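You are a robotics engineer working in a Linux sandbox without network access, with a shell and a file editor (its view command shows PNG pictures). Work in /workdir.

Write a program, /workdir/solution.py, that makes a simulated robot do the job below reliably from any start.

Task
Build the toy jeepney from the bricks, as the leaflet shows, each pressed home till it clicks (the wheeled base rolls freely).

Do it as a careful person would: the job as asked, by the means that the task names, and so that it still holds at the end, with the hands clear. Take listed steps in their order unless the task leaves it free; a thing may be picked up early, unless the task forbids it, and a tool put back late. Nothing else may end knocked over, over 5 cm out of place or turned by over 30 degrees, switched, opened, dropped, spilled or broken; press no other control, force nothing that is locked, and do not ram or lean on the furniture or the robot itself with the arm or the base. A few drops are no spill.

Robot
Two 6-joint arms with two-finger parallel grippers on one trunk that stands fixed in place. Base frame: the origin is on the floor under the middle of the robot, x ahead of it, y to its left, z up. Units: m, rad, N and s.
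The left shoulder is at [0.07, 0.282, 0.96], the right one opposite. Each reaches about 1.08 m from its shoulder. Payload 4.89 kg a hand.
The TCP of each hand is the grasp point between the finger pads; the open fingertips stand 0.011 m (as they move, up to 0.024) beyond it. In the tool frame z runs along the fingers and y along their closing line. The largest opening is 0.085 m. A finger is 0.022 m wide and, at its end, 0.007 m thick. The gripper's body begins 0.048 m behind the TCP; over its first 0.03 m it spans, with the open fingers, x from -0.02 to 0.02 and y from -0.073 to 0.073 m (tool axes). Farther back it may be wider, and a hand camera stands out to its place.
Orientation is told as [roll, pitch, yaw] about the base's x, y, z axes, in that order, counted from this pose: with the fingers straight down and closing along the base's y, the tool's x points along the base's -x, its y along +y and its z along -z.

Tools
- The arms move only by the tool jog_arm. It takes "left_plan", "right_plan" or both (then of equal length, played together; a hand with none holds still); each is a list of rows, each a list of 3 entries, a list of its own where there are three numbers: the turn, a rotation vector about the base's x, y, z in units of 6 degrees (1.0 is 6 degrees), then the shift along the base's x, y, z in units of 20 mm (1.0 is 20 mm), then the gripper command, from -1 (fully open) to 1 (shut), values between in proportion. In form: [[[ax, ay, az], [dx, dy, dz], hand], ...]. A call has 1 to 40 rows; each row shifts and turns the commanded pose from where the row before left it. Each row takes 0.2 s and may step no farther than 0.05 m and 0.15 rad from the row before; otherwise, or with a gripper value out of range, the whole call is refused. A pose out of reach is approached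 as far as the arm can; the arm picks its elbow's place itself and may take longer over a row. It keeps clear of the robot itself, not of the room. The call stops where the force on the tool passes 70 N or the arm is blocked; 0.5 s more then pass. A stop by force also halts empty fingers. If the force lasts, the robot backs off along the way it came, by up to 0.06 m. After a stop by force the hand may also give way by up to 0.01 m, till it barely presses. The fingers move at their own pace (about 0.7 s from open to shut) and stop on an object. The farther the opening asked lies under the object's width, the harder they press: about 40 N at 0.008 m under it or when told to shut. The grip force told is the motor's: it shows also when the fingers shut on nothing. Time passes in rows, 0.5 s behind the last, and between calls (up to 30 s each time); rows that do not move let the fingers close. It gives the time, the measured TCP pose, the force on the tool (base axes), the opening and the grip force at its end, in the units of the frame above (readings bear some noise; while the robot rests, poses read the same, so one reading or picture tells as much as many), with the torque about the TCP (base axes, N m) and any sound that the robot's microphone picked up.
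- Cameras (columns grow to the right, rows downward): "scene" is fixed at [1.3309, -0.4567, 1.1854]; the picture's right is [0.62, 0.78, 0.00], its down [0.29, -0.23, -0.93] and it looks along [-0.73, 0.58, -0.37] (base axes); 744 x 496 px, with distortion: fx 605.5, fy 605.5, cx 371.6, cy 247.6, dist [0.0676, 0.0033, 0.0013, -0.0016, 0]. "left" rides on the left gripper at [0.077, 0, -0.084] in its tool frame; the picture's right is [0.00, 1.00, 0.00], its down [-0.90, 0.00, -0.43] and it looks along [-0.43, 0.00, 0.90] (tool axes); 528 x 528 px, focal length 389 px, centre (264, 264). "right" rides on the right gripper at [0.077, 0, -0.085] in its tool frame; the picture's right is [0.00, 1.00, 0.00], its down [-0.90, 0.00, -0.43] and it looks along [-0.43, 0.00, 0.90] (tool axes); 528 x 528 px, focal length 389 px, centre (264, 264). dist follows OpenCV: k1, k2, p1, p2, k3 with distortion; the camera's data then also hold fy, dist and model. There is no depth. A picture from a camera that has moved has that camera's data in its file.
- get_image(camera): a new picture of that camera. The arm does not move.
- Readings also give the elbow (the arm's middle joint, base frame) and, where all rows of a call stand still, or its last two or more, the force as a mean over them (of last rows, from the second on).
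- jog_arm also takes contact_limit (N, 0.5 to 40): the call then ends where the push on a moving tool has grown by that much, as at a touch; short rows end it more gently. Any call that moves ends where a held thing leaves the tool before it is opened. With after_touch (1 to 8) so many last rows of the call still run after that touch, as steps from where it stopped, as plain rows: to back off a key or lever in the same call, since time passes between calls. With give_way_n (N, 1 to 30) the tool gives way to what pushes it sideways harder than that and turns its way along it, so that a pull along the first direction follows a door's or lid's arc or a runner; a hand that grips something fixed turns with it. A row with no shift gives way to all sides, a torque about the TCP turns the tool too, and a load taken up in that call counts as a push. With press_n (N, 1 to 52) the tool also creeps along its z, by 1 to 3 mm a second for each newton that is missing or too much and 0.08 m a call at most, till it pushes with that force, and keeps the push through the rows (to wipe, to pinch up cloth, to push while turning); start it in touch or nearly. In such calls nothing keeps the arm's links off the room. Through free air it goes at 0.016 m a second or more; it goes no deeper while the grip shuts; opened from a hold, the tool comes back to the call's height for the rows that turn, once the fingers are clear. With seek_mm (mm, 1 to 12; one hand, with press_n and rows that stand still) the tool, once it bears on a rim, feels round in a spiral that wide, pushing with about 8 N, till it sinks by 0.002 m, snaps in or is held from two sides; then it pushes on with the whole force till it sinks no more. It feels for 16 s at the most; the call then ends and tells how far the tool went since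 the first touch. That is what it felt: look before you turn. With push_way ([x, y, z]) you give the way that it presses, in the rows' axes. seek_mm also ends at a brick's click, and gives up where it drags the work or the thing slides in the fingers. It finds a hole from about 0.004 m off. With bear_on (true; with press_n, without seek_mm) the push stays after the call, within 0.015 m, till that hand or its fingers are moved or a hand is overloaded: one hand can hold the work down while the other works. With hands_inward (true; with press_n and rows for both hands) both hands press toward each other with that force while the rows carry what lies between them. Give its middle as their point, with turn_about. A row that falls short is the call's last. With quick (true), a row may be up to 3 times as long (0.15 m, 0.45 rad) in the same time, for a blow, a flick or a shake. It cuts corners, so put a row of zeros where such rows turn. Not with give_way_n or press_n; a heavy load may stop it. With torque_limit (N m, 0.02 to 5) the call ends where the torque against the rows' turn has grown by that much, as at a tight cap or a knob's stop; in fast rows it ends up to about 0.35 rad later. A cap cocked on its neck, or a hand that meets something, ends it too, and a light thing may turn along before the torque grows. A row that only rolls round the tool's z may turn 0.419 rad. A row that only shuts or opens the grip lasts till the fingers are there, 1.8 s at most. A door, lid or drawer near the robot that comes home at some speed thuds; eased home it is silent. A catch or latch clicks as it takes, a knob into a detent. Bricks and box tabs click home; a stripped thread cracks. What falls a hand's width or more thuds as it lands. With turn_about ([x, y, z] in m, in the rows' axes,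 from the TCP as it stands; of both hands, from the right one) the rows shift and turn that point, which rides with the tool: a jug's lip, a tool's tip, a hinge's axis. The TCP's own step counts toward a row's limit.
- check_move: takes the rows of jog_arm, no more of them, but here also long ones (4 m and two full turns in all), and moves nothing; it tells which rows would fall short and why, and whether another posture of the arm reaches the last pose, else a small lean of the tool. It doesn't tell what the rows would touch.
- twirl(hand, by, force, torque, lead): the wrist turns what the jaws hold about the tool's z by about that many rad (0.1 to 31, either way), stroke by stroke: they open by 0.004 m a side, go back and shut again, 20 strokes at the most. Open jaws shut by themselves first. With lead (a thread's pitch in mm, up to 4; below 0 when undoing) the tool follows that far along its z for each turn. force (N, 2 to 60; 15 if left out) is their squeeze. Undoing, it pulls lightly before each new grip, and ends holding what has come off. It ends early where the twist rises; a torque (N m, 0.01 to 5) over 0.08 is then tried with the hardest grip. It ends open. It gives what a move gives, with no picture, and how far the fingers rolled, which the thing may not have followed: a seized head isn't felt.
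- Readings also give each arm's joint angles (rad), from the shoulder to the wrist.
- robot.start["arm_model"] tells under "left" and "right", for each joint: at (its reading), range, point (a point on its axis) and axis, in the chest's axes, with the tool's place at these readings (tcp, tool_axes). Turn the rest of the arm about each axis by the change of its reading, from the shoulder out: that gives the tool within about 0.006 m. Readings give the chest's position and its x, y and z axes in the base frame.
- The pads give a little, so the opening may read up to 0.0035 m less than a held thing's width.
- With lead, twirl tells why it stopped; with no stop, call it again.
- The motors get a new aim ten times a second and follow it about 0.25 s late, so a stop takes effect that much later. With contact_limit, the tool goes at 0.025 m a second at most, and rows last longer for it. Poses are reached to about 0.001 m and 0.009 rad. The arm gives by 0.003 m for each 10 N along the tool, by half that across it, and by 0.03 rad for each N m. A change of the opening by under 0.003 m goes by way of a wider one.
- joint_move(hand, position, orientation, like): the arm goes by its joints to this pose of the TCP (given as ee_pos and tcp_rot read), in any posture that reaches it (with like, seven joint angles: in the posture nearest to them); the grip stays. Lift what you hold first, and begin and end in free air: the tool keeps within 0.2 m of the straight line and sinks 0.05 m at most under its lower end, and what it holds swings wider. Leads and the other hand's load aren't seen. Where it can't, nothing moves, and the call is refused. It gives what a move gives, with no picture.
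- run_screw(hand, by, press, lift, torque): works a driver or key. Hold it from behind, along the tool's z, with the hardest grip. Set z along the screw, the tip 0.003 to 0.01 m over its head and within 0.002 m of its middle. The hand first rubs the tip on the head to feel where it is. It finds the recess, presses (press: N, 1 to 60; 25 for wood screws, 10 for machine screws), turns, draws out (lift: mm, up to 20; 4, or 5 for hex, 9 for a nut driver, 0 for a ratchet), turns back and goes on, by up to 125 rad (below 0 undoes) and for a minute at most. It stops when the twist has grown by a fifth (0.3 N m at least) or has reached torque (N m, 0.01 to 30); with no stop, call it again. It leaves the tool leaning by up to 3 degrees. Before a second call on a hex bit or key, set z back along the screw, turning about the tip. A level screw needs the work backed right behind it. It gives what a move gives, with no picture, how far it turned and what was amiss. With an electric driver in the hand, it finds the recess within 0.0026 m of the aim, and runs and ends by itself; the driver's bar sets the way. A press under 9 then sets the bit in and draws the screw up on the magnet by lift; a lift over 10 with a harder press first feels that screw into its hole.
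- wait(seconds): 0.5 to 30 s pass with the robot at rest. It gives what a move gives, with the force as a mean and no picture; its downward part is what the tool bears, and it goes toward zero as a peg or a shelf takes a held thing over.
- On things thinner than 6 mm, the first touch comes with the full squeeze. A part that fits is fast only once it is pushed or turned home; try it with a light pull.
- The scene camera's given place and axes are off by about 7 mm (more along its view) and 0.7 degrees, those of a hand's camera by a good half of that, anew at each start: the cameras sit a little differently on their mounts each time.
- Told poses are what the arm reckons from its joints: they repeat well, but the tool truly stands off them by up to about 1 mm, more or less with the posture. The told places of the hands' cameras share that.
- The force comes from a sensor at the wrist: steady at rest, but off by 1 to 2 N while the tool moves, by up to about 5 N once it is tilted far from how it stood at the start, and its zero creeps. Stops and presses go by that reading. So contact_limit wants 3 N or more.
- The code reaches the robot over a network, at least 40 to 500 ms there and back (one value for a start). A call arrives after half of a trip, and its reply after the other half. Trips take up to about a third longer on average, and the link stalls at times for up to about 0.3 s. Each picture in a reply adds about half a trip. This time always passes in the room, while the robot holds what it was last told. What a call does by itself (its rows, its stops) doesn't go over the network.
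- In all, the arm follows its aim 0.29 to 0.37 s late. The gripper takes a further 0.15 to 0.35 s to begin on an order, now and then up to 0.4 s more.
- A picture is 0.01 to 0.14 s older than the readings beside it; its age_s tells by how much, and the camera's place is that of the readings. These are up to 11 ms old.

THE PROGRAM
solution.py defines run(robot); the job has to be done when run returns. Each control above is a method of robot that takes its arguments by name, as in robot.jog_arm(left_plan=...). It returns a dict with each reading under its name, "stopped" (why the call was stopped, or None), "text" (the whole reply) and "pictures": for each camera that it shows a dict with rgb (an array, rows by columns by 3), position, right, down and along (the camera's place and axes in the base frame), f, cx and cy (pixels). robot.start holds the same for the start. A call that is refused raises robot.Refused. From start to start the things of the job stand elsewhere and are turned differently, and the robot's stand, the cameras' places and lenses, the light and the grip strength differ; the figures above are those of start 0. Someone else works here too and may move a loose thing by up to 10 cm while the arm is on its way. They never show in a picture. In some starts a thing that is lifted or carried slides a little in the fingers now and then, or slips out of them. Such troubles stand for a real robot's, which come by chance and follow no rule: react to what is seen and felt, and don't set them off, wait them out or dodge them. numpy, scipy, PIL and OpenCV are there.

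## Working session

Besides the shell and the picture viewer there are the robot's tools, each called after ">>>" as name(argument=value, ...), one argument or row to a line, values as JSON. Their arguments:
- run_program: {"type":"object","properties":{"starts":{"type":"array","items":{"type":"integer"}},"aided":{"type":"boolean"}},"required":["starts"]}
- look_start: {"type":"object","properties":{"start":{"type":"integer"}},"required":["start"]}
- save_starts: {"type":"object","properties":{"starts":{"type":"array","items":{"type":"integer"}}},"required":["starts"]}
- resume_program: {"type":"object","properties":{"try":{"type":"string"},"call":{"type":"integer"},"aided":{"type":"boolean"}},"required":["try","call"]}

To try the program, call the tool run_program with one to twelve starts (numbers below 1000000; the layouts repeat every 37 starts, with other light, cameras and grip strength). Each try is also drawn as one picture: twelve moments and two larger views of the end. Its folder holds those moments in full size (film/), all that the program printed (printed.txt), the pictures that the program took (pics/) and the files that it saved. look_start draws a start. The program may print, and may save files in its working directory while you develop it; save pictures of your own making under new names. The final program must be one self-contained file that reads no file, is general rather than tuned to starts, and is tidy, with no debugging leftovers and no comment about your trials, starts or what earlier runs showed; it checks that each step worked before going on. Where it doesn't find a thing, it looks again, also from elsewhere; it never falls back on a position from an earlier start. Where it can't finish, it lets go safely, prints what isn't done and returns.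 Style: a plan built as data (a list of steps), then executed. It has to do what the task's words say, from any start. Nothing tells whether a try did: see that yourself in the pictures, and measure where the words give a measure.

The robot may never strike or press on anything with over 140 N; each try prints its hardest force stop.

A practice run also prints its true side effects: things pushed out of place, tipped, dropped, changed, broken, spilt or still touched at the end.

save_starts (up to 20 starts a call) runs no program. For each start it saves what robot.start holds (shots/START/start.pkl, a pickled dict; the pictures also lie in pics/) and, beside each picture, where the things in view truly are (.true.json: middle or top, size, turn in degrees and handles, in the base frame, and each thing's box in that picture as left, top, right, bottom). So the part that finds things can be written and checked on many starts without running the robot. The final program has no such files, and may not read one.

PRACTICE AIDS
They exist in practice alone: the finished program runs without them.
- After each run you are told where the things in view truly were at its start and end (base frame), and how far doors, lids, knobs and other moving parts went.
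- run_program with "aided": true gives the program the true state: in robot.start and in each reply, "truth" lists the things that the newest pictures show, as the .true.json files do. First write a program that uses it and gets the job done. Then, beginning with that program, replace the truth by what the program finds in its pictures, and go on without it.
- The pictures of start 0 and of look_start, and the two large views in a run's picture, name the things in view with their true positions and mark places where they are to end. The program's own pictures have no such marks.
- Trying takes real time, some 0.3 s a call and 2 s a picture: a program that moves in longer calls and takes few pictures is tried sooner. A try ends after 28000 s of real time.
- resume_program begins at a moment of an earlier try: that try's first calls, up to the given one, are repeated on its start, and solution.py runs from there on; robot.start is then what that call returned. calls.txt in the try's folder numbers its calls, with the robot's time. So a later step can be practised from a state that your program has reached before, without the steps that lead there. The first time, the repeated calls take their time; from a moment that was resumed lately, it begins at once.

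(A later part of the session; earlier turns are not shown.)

```bash
cd /workdir; cat src/50_space.py src/65_grasp.py
```

```text
# ---------------------------------------------------------------- free space

CAMERA_ON_TOOL = np.array([[0, -0.903, -0.430, 0.077], [1, 0, 0, 0], [0, -0.430, 0.903, -0.0835], [0, 0, 0, 1]])


class Room:
    """What the hands have to keep clear of: table, mat, leaflet, the drawers nearby and the bodies on the table."""

    def __init__(self, mat, leaflet):
        self.mat, self.leaflet = mat, leaflet
        self.mat_box = (mat @ pose((0, 0, MAT_SIZE[2] / 2)), MAT_SIZE / 2)
        self.leaflet_box = (leaflet @ LEAFLET_FACE @ pose((0, LEAFLET_LENGTH / 2 - 0.05, -0.1)),
                            np.array([LEAFLET_WIDTH / 2, LEAFLET_LENGTH / 2 + 0.05, 0.1]))
        self.leaflet_corners = apply(leaflet @ LEAFLET_FACE, corners_of(
            (-LEAFLET_WIDTH / 2 - 0.01, -0.008, -0.005), (LEAFLET_WIDTH / 2 + 0.01, LEAFLET_LENGTH + 0.01, 0.005)))
        self.drawers_box = (mat @ pose((0.72, -0.57, 0)), np.array([0.3, 0.3, 0.5]))
        self.bodies = []

    @contextlib.contextmanager
    def supposing(self, gone, added=()):
        """Lets the room be without some of its bodies, and with others, for a while."""
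        bodies = self.bodies
        self.bodies = [body for body in bodies if body not in gone] + list(added)
        try:
            yield
        finally:
            self.bodies = bodies

    def mat_margin(self, points):
        """How far inside the mat's outline the points lie."""
        return (MAT_SIZE[:2] / 2 - np.abs(apply(inverse(self.mat), points)[..., :2])).min(axis=-1)

    def ground(self, point):
        return MAT_Z if self.mat_margin(point) > 0 else TABLE_Z

    def floors(self, point):
        """The planes that a part at this point may rest on; at the mat's edge it may lean outward."""
        floors = [pose((*point[:2], self.ground(point)))]
        if abs(self.mat_margin(point)) < 0.022:
            inward = unit(np.array([self.mat_margin(point + 0.001 * axis) - self.mat_margin(point) for axis in np.eye(3)]))
            floors.append(pose((*point[:2], (MAT_Z + TABLE_Z) / 2), 0.3 * np.cross(inward, Z_AXIS)))
        return floors

    def misfit(self, body):
        """How far the body floats over the ground or is sunk into it."""
        corners = apply(body.pose, body.shape.corners)
        least, most = ((corners[:, 2] - np.where(self.mat_margin(corners) > edge, MAT_Z, TABLE_Z)).min()
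                       for edge in (-0.005, 0.005))
        return max(least, -most, 0)

    def may_hold_part(self, point):
        """Whether the point lies near the mat and not in or behind the leaflet."""
        return self.mat_margin(point) > -0.16 and box_distance(point, *self.leaflet_box) > 0.004

    def ground_gap(self, points):
        return min(points[:, 2].min() - TABLE_Z, box_distance(points, *self.mat_box).min())

    def body_gap(self, points, ignore=()):
        gap, low, high = 1.0, points.min(axis=0) - 0.03, points.max(axis=0) + 0.03
        for body in self.bodies:
            radius = np.linalg.norm(body.shape.size) / 2 + 0.01
            if body not in ignore and np.all((body.middle > low - radius) & (body.middle < high + radius)):
                near = points[np.linalg.norm(points - body.middle, axis=1) < radius + 0.03]
                if len(near):
                    gap = min(gap, *(box_distance(near, *box).min() for box in body.boxes))
        return min(gap, 0.03)

    def arm_fits(self, hand, T, margin=0.0):
        """Whether the arm reaches T with its links and the gripper's body in the clear."""
        reached, _, _, balls = hand.arm.solve(T)
        centres, radii = balls[:, :3], balls[:, 3] + margin
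        if not reached or (centres[:, 2] - radii).min() < MAT_Z + 0.008:
            return False
        low = (centres[:, 2] - radii).min()
        boxes = [box for body in self.bodies if 2 * body.middle[2] - TABLE_Z + 0.02 > low for box in body.boxes]
        if any((box_distance(centres, *box) - radii).min() < 0.008
               for box in [self.leaflet_box, self.drawers_box, *boxes]):
            return False
        return self.gap(apply(T, BODY_POINTS)) > 0.005 + margin

    def gap(self, points):
        """The least distance of the points from anything."""
        return min(self.ground_gap(points), self.body_gap(points),
                   *(box_distance(points, *box).min() - 0.005 for box in (self.leaflet_box, self.drawers_box)))

    def passable(self, hand, poses, points, gap=0.012):
        return all(self.arm_fits(hand, T) and self.gap(apply(T, points)) > gap for T in poses)

    def route(self, hand, start, goal, points, step=0.04):
        """Poses from start to goal that keep the arm and these points of the tool clear, or None."""
        refuge = apply(self.leaflet, (0, -0.2, 0))
        for height, retreat in ((0, 0), (0.80, 0), (0.83, 0), (0.86, 0), (0.89, 0), (0.92, 0), (0.92, 0.3), (1.0, 0.6), (1.1, 0.6)):
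            stops = [start]
            for T in (start, goal) if height else ():
                home = hand.arm.origin + 0.6 * unit(refuge - hand.arm.origin)
                shift = retreat * (home - T[:3, 3]) * [1, 1, 0] + max(height - T[2, 3], 0) * Z_AXIS
                if np.linalg.norm(shift) > 0.005:
                    stops.append(shifted(T, shift))
            legs = list(itertools.pairwise(stops + [goal]))
            least = min(0.012, *(self.gap(apply(T, points)) - 0.001 for T in (start, goal)))
            if all(self.passable(hand, hand.arm.path(a, b, 0.015, 0.15), points, least) for a, b in legs):
                return [T for a, b in legs for T in hand.arm.path(a, b, step) + [b] * (b is not goal)]
        return None

    def viewpoints(self, hand, target, distance, opening=MAX_OPENING):
        """Tool poses from which the hand's camera looks at the target, as (pose, direction of sight)."""
        fingers = finger_points(opening)
        outward = np.arctan2(*(target - hand.arm.origin)[1::-1])
        for lean, turn in itertools.product((0.4, 0.7, 0.95), np.arange(-2.4, 2.5, 0.6)):
            T = hand_down((0, 0, 0), outward + turn) @ pose(rotvec=(0, 0.33 - lean, 0))
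            sight = T[:3, :3] @ unit(CAMERA_ON_TOOL[:3, :3] @ [0, -0.11, 1])
            T[:3, 3] = target - distance * sight - T[:3, :3] @ CAMERA_ON_TOOL[:3, 3]
            if self.passable(hand, [T], fingers, 0.02):
                yield T, sight


# ---------------------------------------------------------------- choosing hands and grips

CARRY_Z = MAT_Z + 0.052
GROUND_GAP = 0.0013
SPARE_OPENINGS = (0.016, 0.010, 0.005)
PITCHES = np.radians([0, 15, -15, 25, -25, 32, -32, 38, -38, 44, -44, 50, -50, 56, -56])
PAD = np.stack(np.meshgrid(np.linspace(-0.011, 0.011, 12), [0], np.linspace(-0.026, 0, 14)), -1).reshape(-1, 3)


@dataclass
class Move:
    """Takes a body from start to goal (None: its place on the car), with the tool at this pose on it."""
    hand: Hand
    body: Body
    start: np.ndarray
    tool: np.ndarray
    width: float
    opening: float
    cost: float
    goal: np.ndarray = None


def way_up(T):
    """The steepest direction in which open fingers can leave what stands between them."""
    return unit(Z_AXIS - T[:3, 1] * T[2, 1])


def tumble_rank(T):
    """0 for a part that stands upright, 1 for one on its side, 2 for one on its studs."""
    return round(tilt_of(T) / (np.pi / 2))


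def closing_lines(shape, P):
    """The level directions in which the fingers can close on a shape at P, each with its width there."""
    R, size = P[:3, :3], shape.size
    if shape is ROUND and tumble_rank(P) == 1:
        lines = [(unit(np.cross(R[:, 2], Z_AXIS)), size[0]), (R[:, 2], size[2] + STUD_H)]
    elif shape is ROUND:
        lines = [(R @ (np.cos(a), np.sin(a), 0), size[0]) for a in np.arange(12) * np.pi / 12]
    else:
        lines = zip(R.T, size + (0, 0, STUD_H))
    return [(axis, width) for axis, width in lines if abs(axis[2]) < 0.6 and width < 0.07]


class Planner:
    """Works out the next move that brings a part toward its place."""

    def __init__(self, room, hands, car):
        self.room, self.hands, self.car = room, hands, car

    def reaches(self, hand, T, stretch=MAX_STRETCH - 0.003, roll=MAX_ROLL - 0.04):
        _, needed_stretch, needed_roll, _ = hand.arm.solve(T)
        return (needed_stretch < stretch and abs(needed_roll) < roll
                and all(self.room.arm_fits(hand, shifted(T, height * way_up(T)), 0.002) for height in (0, 0.05)))

    def opening_for(self, hand, T, width, body):
        """The widest useful opening with which the fingers can come down to T round the body, or None."""
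        if self.reaches(hand, T) and self.room.ground_gap(apply(T, finger_points(width))) > 0.6 * GROUND_GAP:
            for spare in SPARE_OPENINGS:
                points = apply(T, finger_points(width + spare))
                if all(self.room.ground_gap(points + height * way_up(T)) > 0.0003
                       and self.room.body_gap(points + height * way_up(T), [body]) > 0.002
                       for height in (0, 0.012, 0.03)):
                    return width + spare
        return None

    def mounts(self, step, car_pose):
        """The hands and grips with which the step's part can be pressed on, as (hand, tool, width, cost)."""
        found = []
        for hand, (rank, grip) in itertools.product(self.hands, enumerate(step.grips)):
            for tool in grip.tools():
                T = car_pose @ step.slot @ tool
                if self.reaches(hand, T, 0.785, 2.8):
                    camera_side = (step.slot @ tool)[:2, 0] @ step.away
                    found.append((hand, tool, grip.width, rank + hand.arm.solve(T)[1] - 0.25 * camera_side))
        return found

    def direct(self, body, P, mounts):
        """The best move that takes the body from P straight to the car, or None."""
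        moves = []
        for turn, (hand, tool, width, cost) in itertools.product(range(body.shape.turns), mounts):
            start = P @ flat(0, 0, 0, 2 * np.pi * turn / body.shape.turns)
            opening = tumble_rank(start) == 0 and self.opening_for(hand, start @ tool, width, body)
            if opening:
                moves.append(Move(hand, body, start, tool, width, opening,
                                  cost + self.strain(hand, start @ tool, opening - width)))
        return min(moves, key=lambda move: move.cost, default=None)

    def strain(self, hand, T, spare):
        _, stretch, roll, _ = hand.arm.solve(T)
        return 0.05 * abs(roll) + max(abs(roll) - 2.7, 0) + 12 * max(stretch - 0.76, 0) - 70 * spare

    def grip_at(self, shape, P, lie, axis, width, pitch, skimp):
        """The tool's pose for closing along axis on a shape at P, and how much of the pads then touches it.

        The fingers keep clear of the ground, also once the shape is turned as in lie.  With skimp
        they take it by the near end.
        """
        up, later_up = unit(Z_AXIS - axis * axis[2]), P[:3, :3] @ lie[2, :3]
        along = np.cross(axis, up)
        T = np.eye(4)
        T[:3, :3] = np.c_[-along, axis, -up] @ pose(rotvec=(0, pitch, 0))[:3, :3]
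        corners, middle = apply(P, shape.corners), apply(P, shape.middle)
        middle = middle - skimp * np.sign(along @ T[:3, 2]) * min(0.3 * np.ptp(corners @ along), 0.02) * along
        T[:3, 3] = middle + max(corners[:, 2].max() - 0.03 - middle[2], 0) * up - T[:3, 2] * (tip_length(width) - 0.008)
        for centring in (1, 1, 0):
            T = shifted(T, max(GROUND_GAP - self.room.ground_gap(apply(T, finger_points(width))), 0) * up)
            sunk = (corners @ later_up).min() - (apply(T, finger_points(width)) @ later_up).min()
            T = shifted(T, max(GROUND_GAP + sunk, 0) * later_up)
            pad = apply(T, PAD + tip_length(width) * Z_AXIS)
            touching = box_distance(pad, P @ pose(shape.middle), shape.size / 2) < 0
            if touching.sum() < 6:
                return None, 0
            T = shifted(T, centring * along * (along @ (middle - pad[touching].mean(axis=0))))
        return T, touching.sum()

    def loose_grips(self, body, P, rank):
        """The ways to take the body up at P and turn it to this tumble rank; each goal tells how it then lies."""
        for (axis, width), sign, quarters in itertools.product(closing_lines(body.shape, P), (1, -1), (0, 1, -1)):
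            lie = levelled(turned(P, quarters * np.pi / 2 * sign * axis))
            if tumble_rank(lie) != rank or (quarters and rank == tumble_rank(P)):
                continue
            for pitch, skimp in itertools.product(PITCHES[np.abs(PITCHES + quarters * np.pi / 2) < 1.03], (0, 1)):
                if skimp and (abs(pitch) < 0.6 or quarters or body.shape is ROUND):
                    continue
                T, contact = self.grip_at(body.shape, P, lie, sign * axis, width, pitch, skimp)
                for hand in self.hands if contact else ():
                    opening = self.opening_for(hand, T, width, body)
                    if opening:
                        cost = pitch ** 2 + (pitch + quarters * np.pi / 2) ** 2 + 10 / contact + 0.2 * skimp
                        yield Move(hand, body, P, inverse(P) @ T, width, opening,
                                   cost + self.strain(hand, T, opening - width), lie)

    def free_spots(self, body, shun):
        """Places on the mat with room for the body, the handiest first."""
        radius = np.linalg.norm(body.shape.size[:2]) / 2
        grid = apply(self.room.mat, np.stack(np.meshgrid(np.arange(-0.28, 0.29, 0.02), np.arange(-0.14, 0.15, 0.02),
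                                                         [MAT_SIZE[2] + 0.005]), -1).reshape(-1, 3))
        gaps = np.min([box_distance(grid, *box) for box in [self.room.leaflet_box] + [
            box for other in self.room.bodies if other is not body for box in other.boxes]], axis=0) - radius
        reach = np.min([np.linalg.norm(grid - hand.arm.origin, axis=1) for hand in self.hands], axis=0)
        cost = (np.linalg.norm(grid - body.middle, axis=1) + 3 * np.maximum(reach - 0.8, 0)
                - 8 * np.minimum(gaps, 0.03) - 4 * np.minimum(self.room.mat_margin(grid) - radius, 0.04))
        usable = (gaps > -0.3 * radius) & (self.room.mat_margin(grid) > 0.6 * radius + 0.015)
        for point in shun:
            usable &= np.linalg.norm(grid - point, axis=1) > radius + 0.07
        chosen = []
        for spot in grid[usable][np.argsort(cost[usable])]:
            if all(np.linalg.norm(spot - other) > 0.035 for other in chosen):
                chosen.append(spot)
        return np.reshape(chosen, (-1, 3))

    def set_downs(self, move, spot):
        """The poses in which the move can leave its body standing free at the spot, the least turned first."""
        body = move.body
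        for yaw in sorted(np.arange(-8, 8) * np.pi / 8, key=abs):
            P = turned(move.goal, yaw * Z_AXIS)
            P = shifted(P, np.r_[(spot - apply(P, body.shape.middle))[:2], MAT_Z - apply(P, body.shape.corners)[:, 2].min()])
            if self.reaches(move.hand, P @ move.tool, 0.80, 2.9):
                points = apply(P, body.shape.points[::5])
                if (self.room.mat_margin(points).min() > 0.012 and self.room.body_gap(points, [body]) > 0.012
                        and self.opening_for(move.hand, P @ move.tool, move.width + 0.004, body)):
                    yield P

    def relay(self, body, rank, suits, shun=()):
        """The best move that sets the body down on the mat, with this tumble rank, at a pose that suits; or None."""
        moves = sorted(self.loose_grips(body, body.pose, rank), key=lambda move: move.cost)[:8]
        tries = 0
        for spots in np.split(self.free_spots(body, shun), [2, 6, 15]):
            for move, spot in itertools.product(moves, spots):
                for goal in self.set_downs(move, spot):
                    if suits(goal):
                        move.goal = goal
                        return move
                    tries += 1
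                    if tries > 400:
                        return None
        return None

    def clearing(self, body, near, possible):
        """A move that takes away a loose body near the point, so that something becomes possible; or None."""
        others = sorted((other for other in self.room.bodies if other not in (body, self.car)),
                        key=lambda other: np.linalg.norm(other.middle - near))
        for count, other in enumerate(others[:6]):
            with self.room.supposing(others[:count + 1]):
                if not possible():
                    continue

            def helps(P):
                with self.room.supposing(others[:count + 1], [Body(other.shape, P)]):
                    return possible()

            return self.relay(other, tumble_rank(other.pose), helps, [near, self.car.middle])
        return None

    def site_suits(self, P, steps):
        """Whether a car at P stands level, and the hands can press on the parts of all these steps."""
        margins = self.room.mat_margin(apply(P, BASE.corners))
        return ((margins.min() > 0.006 or margins.max() < -0.006) and tilt_of(P) < 0.03
                and all(self.mounts(step, P) for step in steps))

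    def for_car(self, steps):
        """A move toward having the car where these steps can be built on it, or None."""
        def move():
            return self.relay(self.car, 0, lambda P: self.site_suits(P, steps))

        return move() or self.clearing(self.car, self.car.middle, move)

    def for_later(self):
        """A move that takes a part out of the way before the growing car shuts it in, or None."""
        for body in self.room.bodies:
            def within_reach(P):
                with self.room.supposing(self.room.bodies, [Body(FINISHED, self.car.pose)]):
                    return next(self.loose_grips(body, P, tumble_rank(P)), None)

            if 0 < np.linalg.norm(body.middle - self.car.middle) < 0.2 and not within_reach(body.pose):
                return self.relay(body, tumble_rank(body.pose), within_reach)
        return None

    def for_part(self, body, step):
        """A move toward having the body in the step's place, or None."""
        def free_mounts():
            return [(hand, tool, width, cost) for hand, tool, width, cost in self.mounts(step, self.car.pose)
                    if self.room.body_gap(apply(self.car.pose @ step.slot @ tool, finger_points(width + 0.008)),
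                                          [self.car, body]) > 0.003]

        def goes_on(P):
            """Whether the body can go on from P: to the car, or at least to standing more upright."""
            return (next(self.loose_grips(body, P, tumble_rank(P) - 1), None) if tumble_rank(P)
                    else self.direct(body, P, mounts))

        mounts, rank = free_mounts(), tumble_rank(body.pose)
        if not mounts:
            return self.clearing(body, apply(self.car.pose, step.slot[:3, 3]), free_mounts)
        return (self.direct(body, body.pose, mounts) or rank and self.relay(body, rank - 1, goes_on)
                or self.relay(body, rank, goes_on)
                or self.clearing(body, body.middle, lambda: next(self.loose_grips(body, body.pose, rank), None)))
```

```bash
cd /workdir; cat src/70_scout.py src/55_find.py src/90_run.py
```

```text
# ---------------------------------------------------------------- looking round

OVERVIEW = {"left": (((0.45, 0.25, 1.10), 0.0), ((0.65, 0.10, 1.10), 0.87)),
            "right": (((0.50, -0.05, 1.10), 0.52), ((0.78, -0.12, 1.08), 0.35))}
PARKED = {"left": hand_down((0.40, 0.45, 1.12)), "right": hand_down((0.40, -0.45, 1.12))}
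# Places to look at, in the mat's axes, and from how far.
SWEEPS = (([(x, 0) for x in (-0.3, -0.1, 0.1, 0.3)], 0.38),
          (list(itertools.product((-0.4, -0.2, 0, 0.2, 0.4), (-0.14, 0.1))), 0.27))


class Scout:
    """Moves the hands through free air, takes pictures and keeps the room up to date."""

    def __init__(self, robot):
        self.clicks = []
        self.hands = [Hand(robot, side, self.clicks) for side in PARKED]
        self.room = self.car = None

    def hands_near(self, point):
        return sorted(self.hands, key=lambda hand: np.linalg.norm(point[:2] - hand.arm.origin[:2]))

    def park(self, hand):
        if separation(hand.aim, PARKED[hand.side])[0] > 0.02:
            self.travel(hand, PARKED[hand.side])

    def travel(self, hand, goal, opening=None):
        """Takes the tool to the goal round everything known, with the other hand out of the way."""
        if goal is not PARKED[hand.side]:
            for other in self.hands:
                if other is not hand:
                    self.park(other)
        points = np.vstack([finger_points(hand.width), finger_points(opening or hand.width), hand.load])
        poses = self.room.route(hand, hand.aim, goal, points, 0.025 if hand.held else 0.04)
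        if poses is None:
            raise Trouble("there is no free way for the arm")
        stopped = hand.follow(poses + [goal], opening)
        if stopped or separation(hand.pose, goal)[0] > 0.006:
            raise Trouble(f"the arm did not arrive ({stopped})")

    def look(self, hand, target, distance, count, earlier=()):
        """Pictures of the target from steep directions that differ from each other and from earlier views."""
        options, views = list(self.room.viewpoints(hand, target, distance)) if count > 0 else [], []

        def merit(option):
            T, sight = option
            novelty = min([np.linalg.norm(sight - unit(target - view.camera[:3, 3])) for view in [*earlier, *views]]
                          + [0.6])
            return 2 * novelty - sight[2] - 0.1 * abs(hand.arm.solve(T)[2] - hand.arm.solve(hand.aim)[2])

        while options and len(views) < count:
            options.sort(key=merit)
            T = options.pop()[0]
            if self.room.route(hand, hand.aim, T, finger_points(MAX_OPENING)) is not None:
                self.travel(hand, T, MAX_OPENING)
                views.append(hand.picture())
        return views

    def views_of(self, target, distance, count, earlier=()):
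        """Pictures of the target by the nearer hand; failing that by the other one, or from farther off."""
        views = []
        for farther, hand in itertools.product((0, 0.06, 0.13), self.hands_near(target)):
            views += self.look(hand, target, distance + farther, count - len(views), [*earlier, *views])
        return views

    def sweep(self, places, distance, earlier=()):
        """Two pictures of each of these places, given in the mat's axes."""
        targets = [apply(self.room.mat, (x, y, 0.01)) for x, y in places]
        return [view for target in sorted(targets, key=lambda target: -target[1])
                for view in self.views_of(target, distance, 2, earlier)]

    def search(self, views, shapes):
        corners = apply(self.room.mat, corners_of((-0.5, -0.32, 0.006), (0.5, 0.3, 0.04)))
        return detect(views, shapes, self.room, corners.min(axis=0), corners.max(axis=0))

    def seek(self, shape, near=None, also=()):
        """Finds and inspects one more body of this shape: near the point where it was, or anywhere on the table."""
        log("seek", shape.name, near) #D
        wanted, views = [shape, *also], []

        def best_of(found):
            log("  found", [(b.shape.name, round(float(b.score), 2), against_truth(b, views[-1])) for b in found]) #D
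            closer = (self.inspect(body) for body in sorted(found, key=lambda body: -body.score)
                      if body.shape.colour == shape.colour)
            return next((body for body in closer if body and body.shape is shape), None)

        for distance in (0.3, 0.24) if near is not None else ():
            target = np.r_[near[:2], MAT_Z + 0.02]
            views += self.views_of(target, distance, 3, views)
            on_car = self.car in self.room.bodies and np.linalg.norm(target - self.car.middle) < 0.13
            height = 0.02 + (self.car.shape.size[2] if on_car else 0)
            found = best_of(detect(views, [shape], self.room, target - (0.15, 0.15, 0.023), target + (0.15, 0.15, height)))
            if found:
                return found
        for places, distance in SWEEPS:
            views += self.sweep(places, distance, views)
            found = best_of(self.search(views, wanted))
            if found:
                return found
        raise Trouble(f"the {shape.name} is nowhere to be seen")

    def inspect(self, body):
        """Looks at the body from close by; returns what stands there now, or None."""
        room, colour = self.room, body.shape.colour
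        shapes = [shape for shape in SHAPES if shape.colour == colour] or [body.shape]
        views, best = [], body
        for count in (2, 1):
            views += self.views_of(body.middle, 0.17 + 0.2 * (body.shape.size[2] - 0.02), count, views)
            with room.supposing([body]):
                images = {view: evidence(view, colour, room, room.bodies) for view in views}
                options = [Body(best.shape, best.pose), identify([body.middle], shapes, images, room, room.bodies)]
                best = max(options, key=lambda option: refine(option, images, room, room.bodies))
            log("inspect", views[-1].number, best.shape.name, [round(float(o.score), 2) for o in options], against_truth(best, views[-1])) #D
            if not 0.9 < best.score < SURE_SCORE + 0.1:
                break
        room.bodies.remove(body)
        if best.score < FAIR_SCORE:
            return None
        room.bodies.append(best)
        return best

    def find_car(self):
        """Makes sure of where the car stands."""
        car = self.car in self.room.bodies and self.inspect(self.car) or self.seek(self.car.shape, self.car.middle)
        self.room.bodies = [body for body in self.room.bodies if body is car or body.shape is not car.shape]
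        self.car = car

    def find_room(self):
        """Finds the mat and the leaflet from high above."""
        views = []
        for hand in self.hands:
            hand.line(hand_down((*hand.aim[:2, 3], 1.11)))
        for hand in reversed(self.hands):
            for other in self.hands:
                if other is not hand:
                    other.line(PARKED[other.side])
            for position, yaw in OVERVIEW[hand.side]:
                hand.line(hand_down(position, yaw))
                views.append(hand.picture())
        mat = find_mat(views)[1]
        self.room = Room(mat, find_leaflet(views, mat)[1])
        for hand in self.hands:
            hand.mat_colour = colour_of_mat([view for view in views if view.hand is hand], mat)
        return views

    def calibrate(self, base):
        """Sets the mounts of both cameras right on the base; returns the pictures taken for it."""
        views = [view for hand in reversed(self.hands) for view in self.look(hand, base.middle, 0.19, 4)]
        on_mat = self.room.mat_margin(apply(base.pose, BASE.corners)).min() > 0.005
        if on_mat:
            base.pose = flat(*base.pose[:2, 3], MAT_Z, yaw_of(base.pose))
        return views, Belief(base.pose, LEVEL if on_mat else STIFF)

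    def survey(self):
        """Finds the base, sets the cameras right on it, and then finds the other parts."""
        views = self.find_room()
        views += self.sweep(*SWEEPS[0])
        room = self.room
        base = max(self.search(views, [BASE]), key=lambda body: body.score, default=None) or self.seek(BASE)
        room.bodies = [base]
        close, belief = self.calibrate(base)
        fit({base: belief}, close + views, COARSE + 2 * FINE, (), self.hands)
        log("calibrated", [round(edge_support(base, [v], []).mean(), 2).item() for v in close]) #D
        for hand in self.hands:
            hand.doubt = 0.002
        self.search(views, [step.shape for step in PLAN])
        fit({body: Belief(body.pose, LEVEL if np.abs(body.pose[2, :3]).max() > 0.9999 else STIFF)
             for body in room.bodies if body.score > SURE_SCORE or body is base},
            close + views, FINE, room.bodies, self.hands)
        self.car = base


# ---------------------------------------------------------------- finding the parts

COARSE = (("outline", 0.008), ("outline", 0.004), ("outline", 0.003))
FINE = (("outline", 0.002), ("edges", 0.0015), ("edges", 0.001), ("edges", 0.0007))
LEVEL = (0.02, 0.02, 0.0003, 0.002, 0.002, 0.5)
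STIFF = (0.02, 0.02, 0.002, 0.08, 0.08, 0.5)
LOOSE = (0.01, 0.01, 0.005, 0.3, 0.3, 0.3)
FAIR_SCORE, SURE_SCORE = 1.1, 1.35
FAIR_SUPPORT, GOOD_SUPPORT = 0.45, 0.7


def evidence(view, colour, room, known):
    """The view's map of a colour, blank where the fingers, the leaflet or known bodies account for the picture."""
    image = view.colour(colour) * view.free
    if set(colour.split()) & set(GREY_LIGHTNESS):
        image[(view.outline([room.leaflet_corners]) > 0) & (image > 0)] = 0
    known = [member for body in known for member in body.members]
    for other in {body.shape.colour for body in known}:
        covered = view.outline([apply(body.pose, corners) for body in known for corners in body.shape.hulls
                                if body.shape.colour == other and view.shows(body, 150)])
        image[(cv2.dilate(covered, np.ones((5, 5))) > 0) & (view.colour(other) > -0.3)] = 0
    return image


def overlap(body, images):
    """The share of the body's outline and of the colour round it that the two have in common."""
    common = differing = 0
    for view, image in images.items():
        if view.shows(body):
            scale = view.focal / np.linalg.norm(body.middle - view.camera[:3, 3])
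            rim = int(0.008 * scale)
            pixels = view.project(apply(body.pose, body.shape.corners))
            (left, top), (right, bottom) = np.clip([pixels.min(axis=0) - rim, pixels.max(axis=0) + rim + 1],
                                                   0, len(image)).astype(int)
            if right > left and bottom > top:
                patch = image[top:bottom, left:right]
                mask = view.outline([apply(body.pose, c) for c in body.shape.hulls])[top:bottom, left:right]
                inside = patch[mask > 0]
                around = patch[cv2.dilate(mask, np.ones((2 * rim + 1,) * 2)) > mask]
                common += inside.clip(0).sum() / scale
                differing += (around.clip(0).sum() - inside.clip(None, 0).sum()) / scale
    return common / (common + differing + 1e-3)


def edge_support(body, views, hiders):
    """For each visible edge point of the body, how well it lies on an edge in the picture."""
    support = [np.zeros(1)]
    for view in views:
        if view.shows(body):
            seen = Sighting(body, view, hiders, fine=view.is_close(body))
            reach = max(0.0006 * seen.scale, 1.0)
            if seen.match_edges(reach):
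                support.append(seen.weights * np.exp(-0.5 * (seen.offsets / reach) ** 2))
    return np.concatenate(support)


def track(body, view, belief, hiders, twists):
    """Follows a body that may have shifted by about one of the twists; returns how well it then lies on the picture."""
    hiders = [other for other in hiders if other is not body]

    def attempt(twist, stages):
        trial = Body(body.shape, belief.pose)
        nudge(trial, (np.reshape(twist, (2, 3)) @ belief.frame[:3, :3].T).ravel())
        fit({trial: Belief(trial.pose, belief.spreads, belief.frame)}, [view], stages, hiders)
        trial.score = edge_support(trial, [view], hiders).mean()
        return trial

    best = attempt(np.zeros(6), FINE[1:])
    if best.score < GOOD_SUPPORT:
        trials = [attempt(sign * np.array(twist), stages) for twist in twists for sign in (1, -1)
                  for stages in (FINE[1:], COARSE + FINE)]
        best = max([best] + [trial for trial in trials if trial.score > best.score + 0.04], key=lambda b: b.score)
    body.pose = best.pose
    return best.score


def spots(images, size, low, high):
    """Places in the box from low to high where the views agree on a blob of this size, best first."""
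    step = 0.004
    grid = np.stack(np.meshgrid(*map(np.arange, low, high, (step, step, 0.008)), indexing="ij"), -1)
    total, count = np.zeros(grid.shape[:3]), np.zeros(grid.shape[:3])
    for view, image in images.items():
        value, seen = view.lookup(image, view.project(grid))
        total += seen * np.where(value > 0, np.sqrt(value.clip(0)), value / 2)
        count += seen & (value != 0)
    votes = (total / (count + 0.7)).clip(0) ** 2
    blob = [ndimage.gaussian_filter(votes, (k * size / step, k * size / step, 0.5), mode="nearest") for k in (1, 2.5)]
    blob = blob[0] - 0.8 * blob[1]
    peaks = np.argwhere((blob == ndimage.maximum_filter(blob, (7, 7, 99))) & (blob > 0.03))
    for i, j, k in sorted(peaks, key=lambda peak: -blob[tuple(peak)]):
        layer = ndimage.gaussian_filter(votes[..., k], 1)
        regions = ndimage.label(layer > 0.4 * layer[i, j])[0]
        cells = grid[..., k, :][regions == regions[i, j]]
        yield cells[np.linalg.norm(cells - grid[i, j, k], axis=1) < 0.1].mean(axis=0), grid[i, j, k]


def resting_poses(shape):
    """The ways the shape can lie, each as a list of its turns about the vertical."""
    tumbles = [(0, 0, 0)]
    if BASE.colour not in shape.colour:
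        tumbles += [(2, 0, 0), (1, 0, 0)] + [(0, 1, 0)] * (shape.turns < 4) + [(-1, 0, 0), (0, -1, 0)] * (shape.turns < 2)
    for tumble in tumbles:
        span = 2 * np.pi / (1 if 1 in np.abs(tumble) else shape.turns)
        rest = pose(rotvec=np.multiply(tumble, np.pi / 2)) @ pose(-shape.middle)
        rest[2, 3] -= apply(rest, shape.corners)[:, 2].min()
        yield [flat(0, 0, 0, yaw) @ rest for yaw in np.arange(0, span - 0.01, np.pi / 10)]


def refine(body, images, room, known):
    """Fits all six freedoms of the body, lays it level if that is how it rests, and rates the result."""
    fit({body: Belief(body.pose, LOOSE)}, images, FINE, known)
    if body.shape is ROUND and tilt_of(body.pose) > 0.7:
        body.pose = body.pose @ flat(0, 0, 0, np.arctan2(body.pose[2, 1], body.pose[2, 0]))
    lean = lean_of(body.pose)
    level = Body(body.shape, body.pose)
    nudge(level, np.r_[0, 0, 0, lean])
    corners = apply(level.pose, body.shape.corners)
    margins = room.mat_margin(corners)
    gap = (MAT_Z if margins.max() > 0.003 else TABLE_Z) - corners[:, 2].min()
    astride = margins.min() < 0.003 and margins.max() > -0.003
    if np.linalg.norm(lean) < (0.04 if astride else 0.2) and abs(gap) < (0.002 if astride else 0.006):
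        body.pose = shifted(level.pose, gap * Z_AXIS)
        fit({body: Belief(body.pose, LEVEL)}, images, FINE[1:], known)
    support = edge_support(body, images, known)
    body.score = overlap(body, images) + support.mean()
    return body.score + 0.25 * np.log(len(support)) + 0.05 * body.pose[2, 2] - min(40 * room.misfit(body), 0.25)


def shortlist(bodies, count, spread):
    """The best few upright and the best few tumbled guesses for each shape."""
    bodies = sorted(bodies, key=lambda body: -body.score)
    groups = {}
    for body in bodies:
        if body.score >= bodies[0].score - spread:
            groups.setdefault((body.shape, body.pose[2, 2] > 0.7), []).append(body)
    return [body for group in groups.values() for body in group[:count]]


def identify(places, shapes, images, room, known):
    """The shape and pose that best explain the blob at these places."""
    images = dict(sorted(((view, image) for view, image in images.items()
                          if view.lookup(view.free, view.project(places[0]))[1]),
                         key=lambda item: np.linalg.norm(item[0].camera[:3, 3] - places[0]))[:4])
    sight = sum(unit(places[0] - view.camera[:3, 3]) for view in images) - 1e-3 * Z_AXIS

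    def toward(spot, point):
        """The level shift that takes the point onto the line of sight through the spot."""
        return spot + sight * (point[2] - spot[2]) / sight[2] - point

    def rated(shape, T):
        return Body(shape, T, overlap(Body(shape, T), images) + 0.04 * T[2, 2])

    guesses = []
    for spot in places[:1 + (np.linalg.norm(places[0] - places[-1]) > 0.008)]:
        low = spot * [1, 1, 0] + (MAT_Z + 0.01) * Z_AXIS
        floors = room.floors(low + toward(spot, low)) if spot[2] < 0.77 else [pose(spot - 0.01 * Z_AXIS)]
        for floor, shape in itertools.product(floors, shapes):
            for turns in resting_poses(shape):
                bodies = [rated(shape, shifted(floor @ T, toward(spot, apply(floor @ T, shape.middle)))) for T in turns]
                scores = np.array([body.score for body in bodies])
                peaks = np.flatnonzero(scores == ndimage.maximum_filter1d(scores, 3, mode="wrap"))
                guesses += [bodies[k] for k in peaks[np.argsort(-scores[peaks])[:4]]]
    fitted = []
    for body in shortlist(guesses, 7, 0.3):
        fit({body: Belief(body.pose, STIFF)}, images, COARSE, known)
        fitted.append(max((rated(body.shape, body.pose @ pose((hop, 0, 0))) for hop in (0, PITCH, -PITCH)),
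                          key=lambda body: body.score))
    best = max(shortlist(fitted, 4, 0.15), key=lambda body: refine(body, images, room, known))
    refine(best, images, room, known)
    return best


def detect(views, wanted, room, low, high):
    """Adds to the room what the views show, in the box from low to high, in the colours of the wanted shapes."""
    found = []
    for colour in dict.fromkeys(shape.colour for shape in wanted):
        shapes = [shape for shape in dict.fromkeys(SHAPES + wanted) if shape.colour == colour]
        size = min(np.sqrt(shape.size[0] * shape.size[1]) for shape in shapes) / 3
        count = sum(shape.colour == colour for shape in wanted)
        sure, tried = 0, []
        while sure < count and len(tried) < count + 4:
            images = {view: evidence(view, colour, room, room.bodies) for view in views}
            places = next((places for places in spots(images, size, low, high) if room.may_hold_part(places[0])
                           and all(np.linalg.norm(places[1] - other) > 0.012 for other in tried)), None)
            if places is None:
                break
            tried.append(places[1])
            body = identify(places, shapes, images, room, room.bodies)
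            if body.score > FAIR_SCORE and all(np.linalg.norm(body.middle - b.middle) > 0.012 for b in room.bodies):
                found.append(body)
                room.bodies.append(body)
                sure += body.score > SURE_SCORE
    return found


def run(robot):
    builder = Builder(robot)
    try:
        builder.survey()
        save_room(builder) #D
        for step in PLAN:
            log("STEP", PLAN.index(step), step.shape.name) #D
            builder.add(step)
        doubtful = builder.doubtful_steps()
        print("Not seen in place: " + ", ".join(step.shape.name for step in doubtful) if doubtful
              else "The jeepney is built.")
    except Trouble as trouble:
        left = PLAN[len(builder.done):]
        print(f"Stopped: {trouble}. Not done: " + (", ".join(step.shape.name for step in left) or "the last look"))
    finally:
        builder.retire()
```

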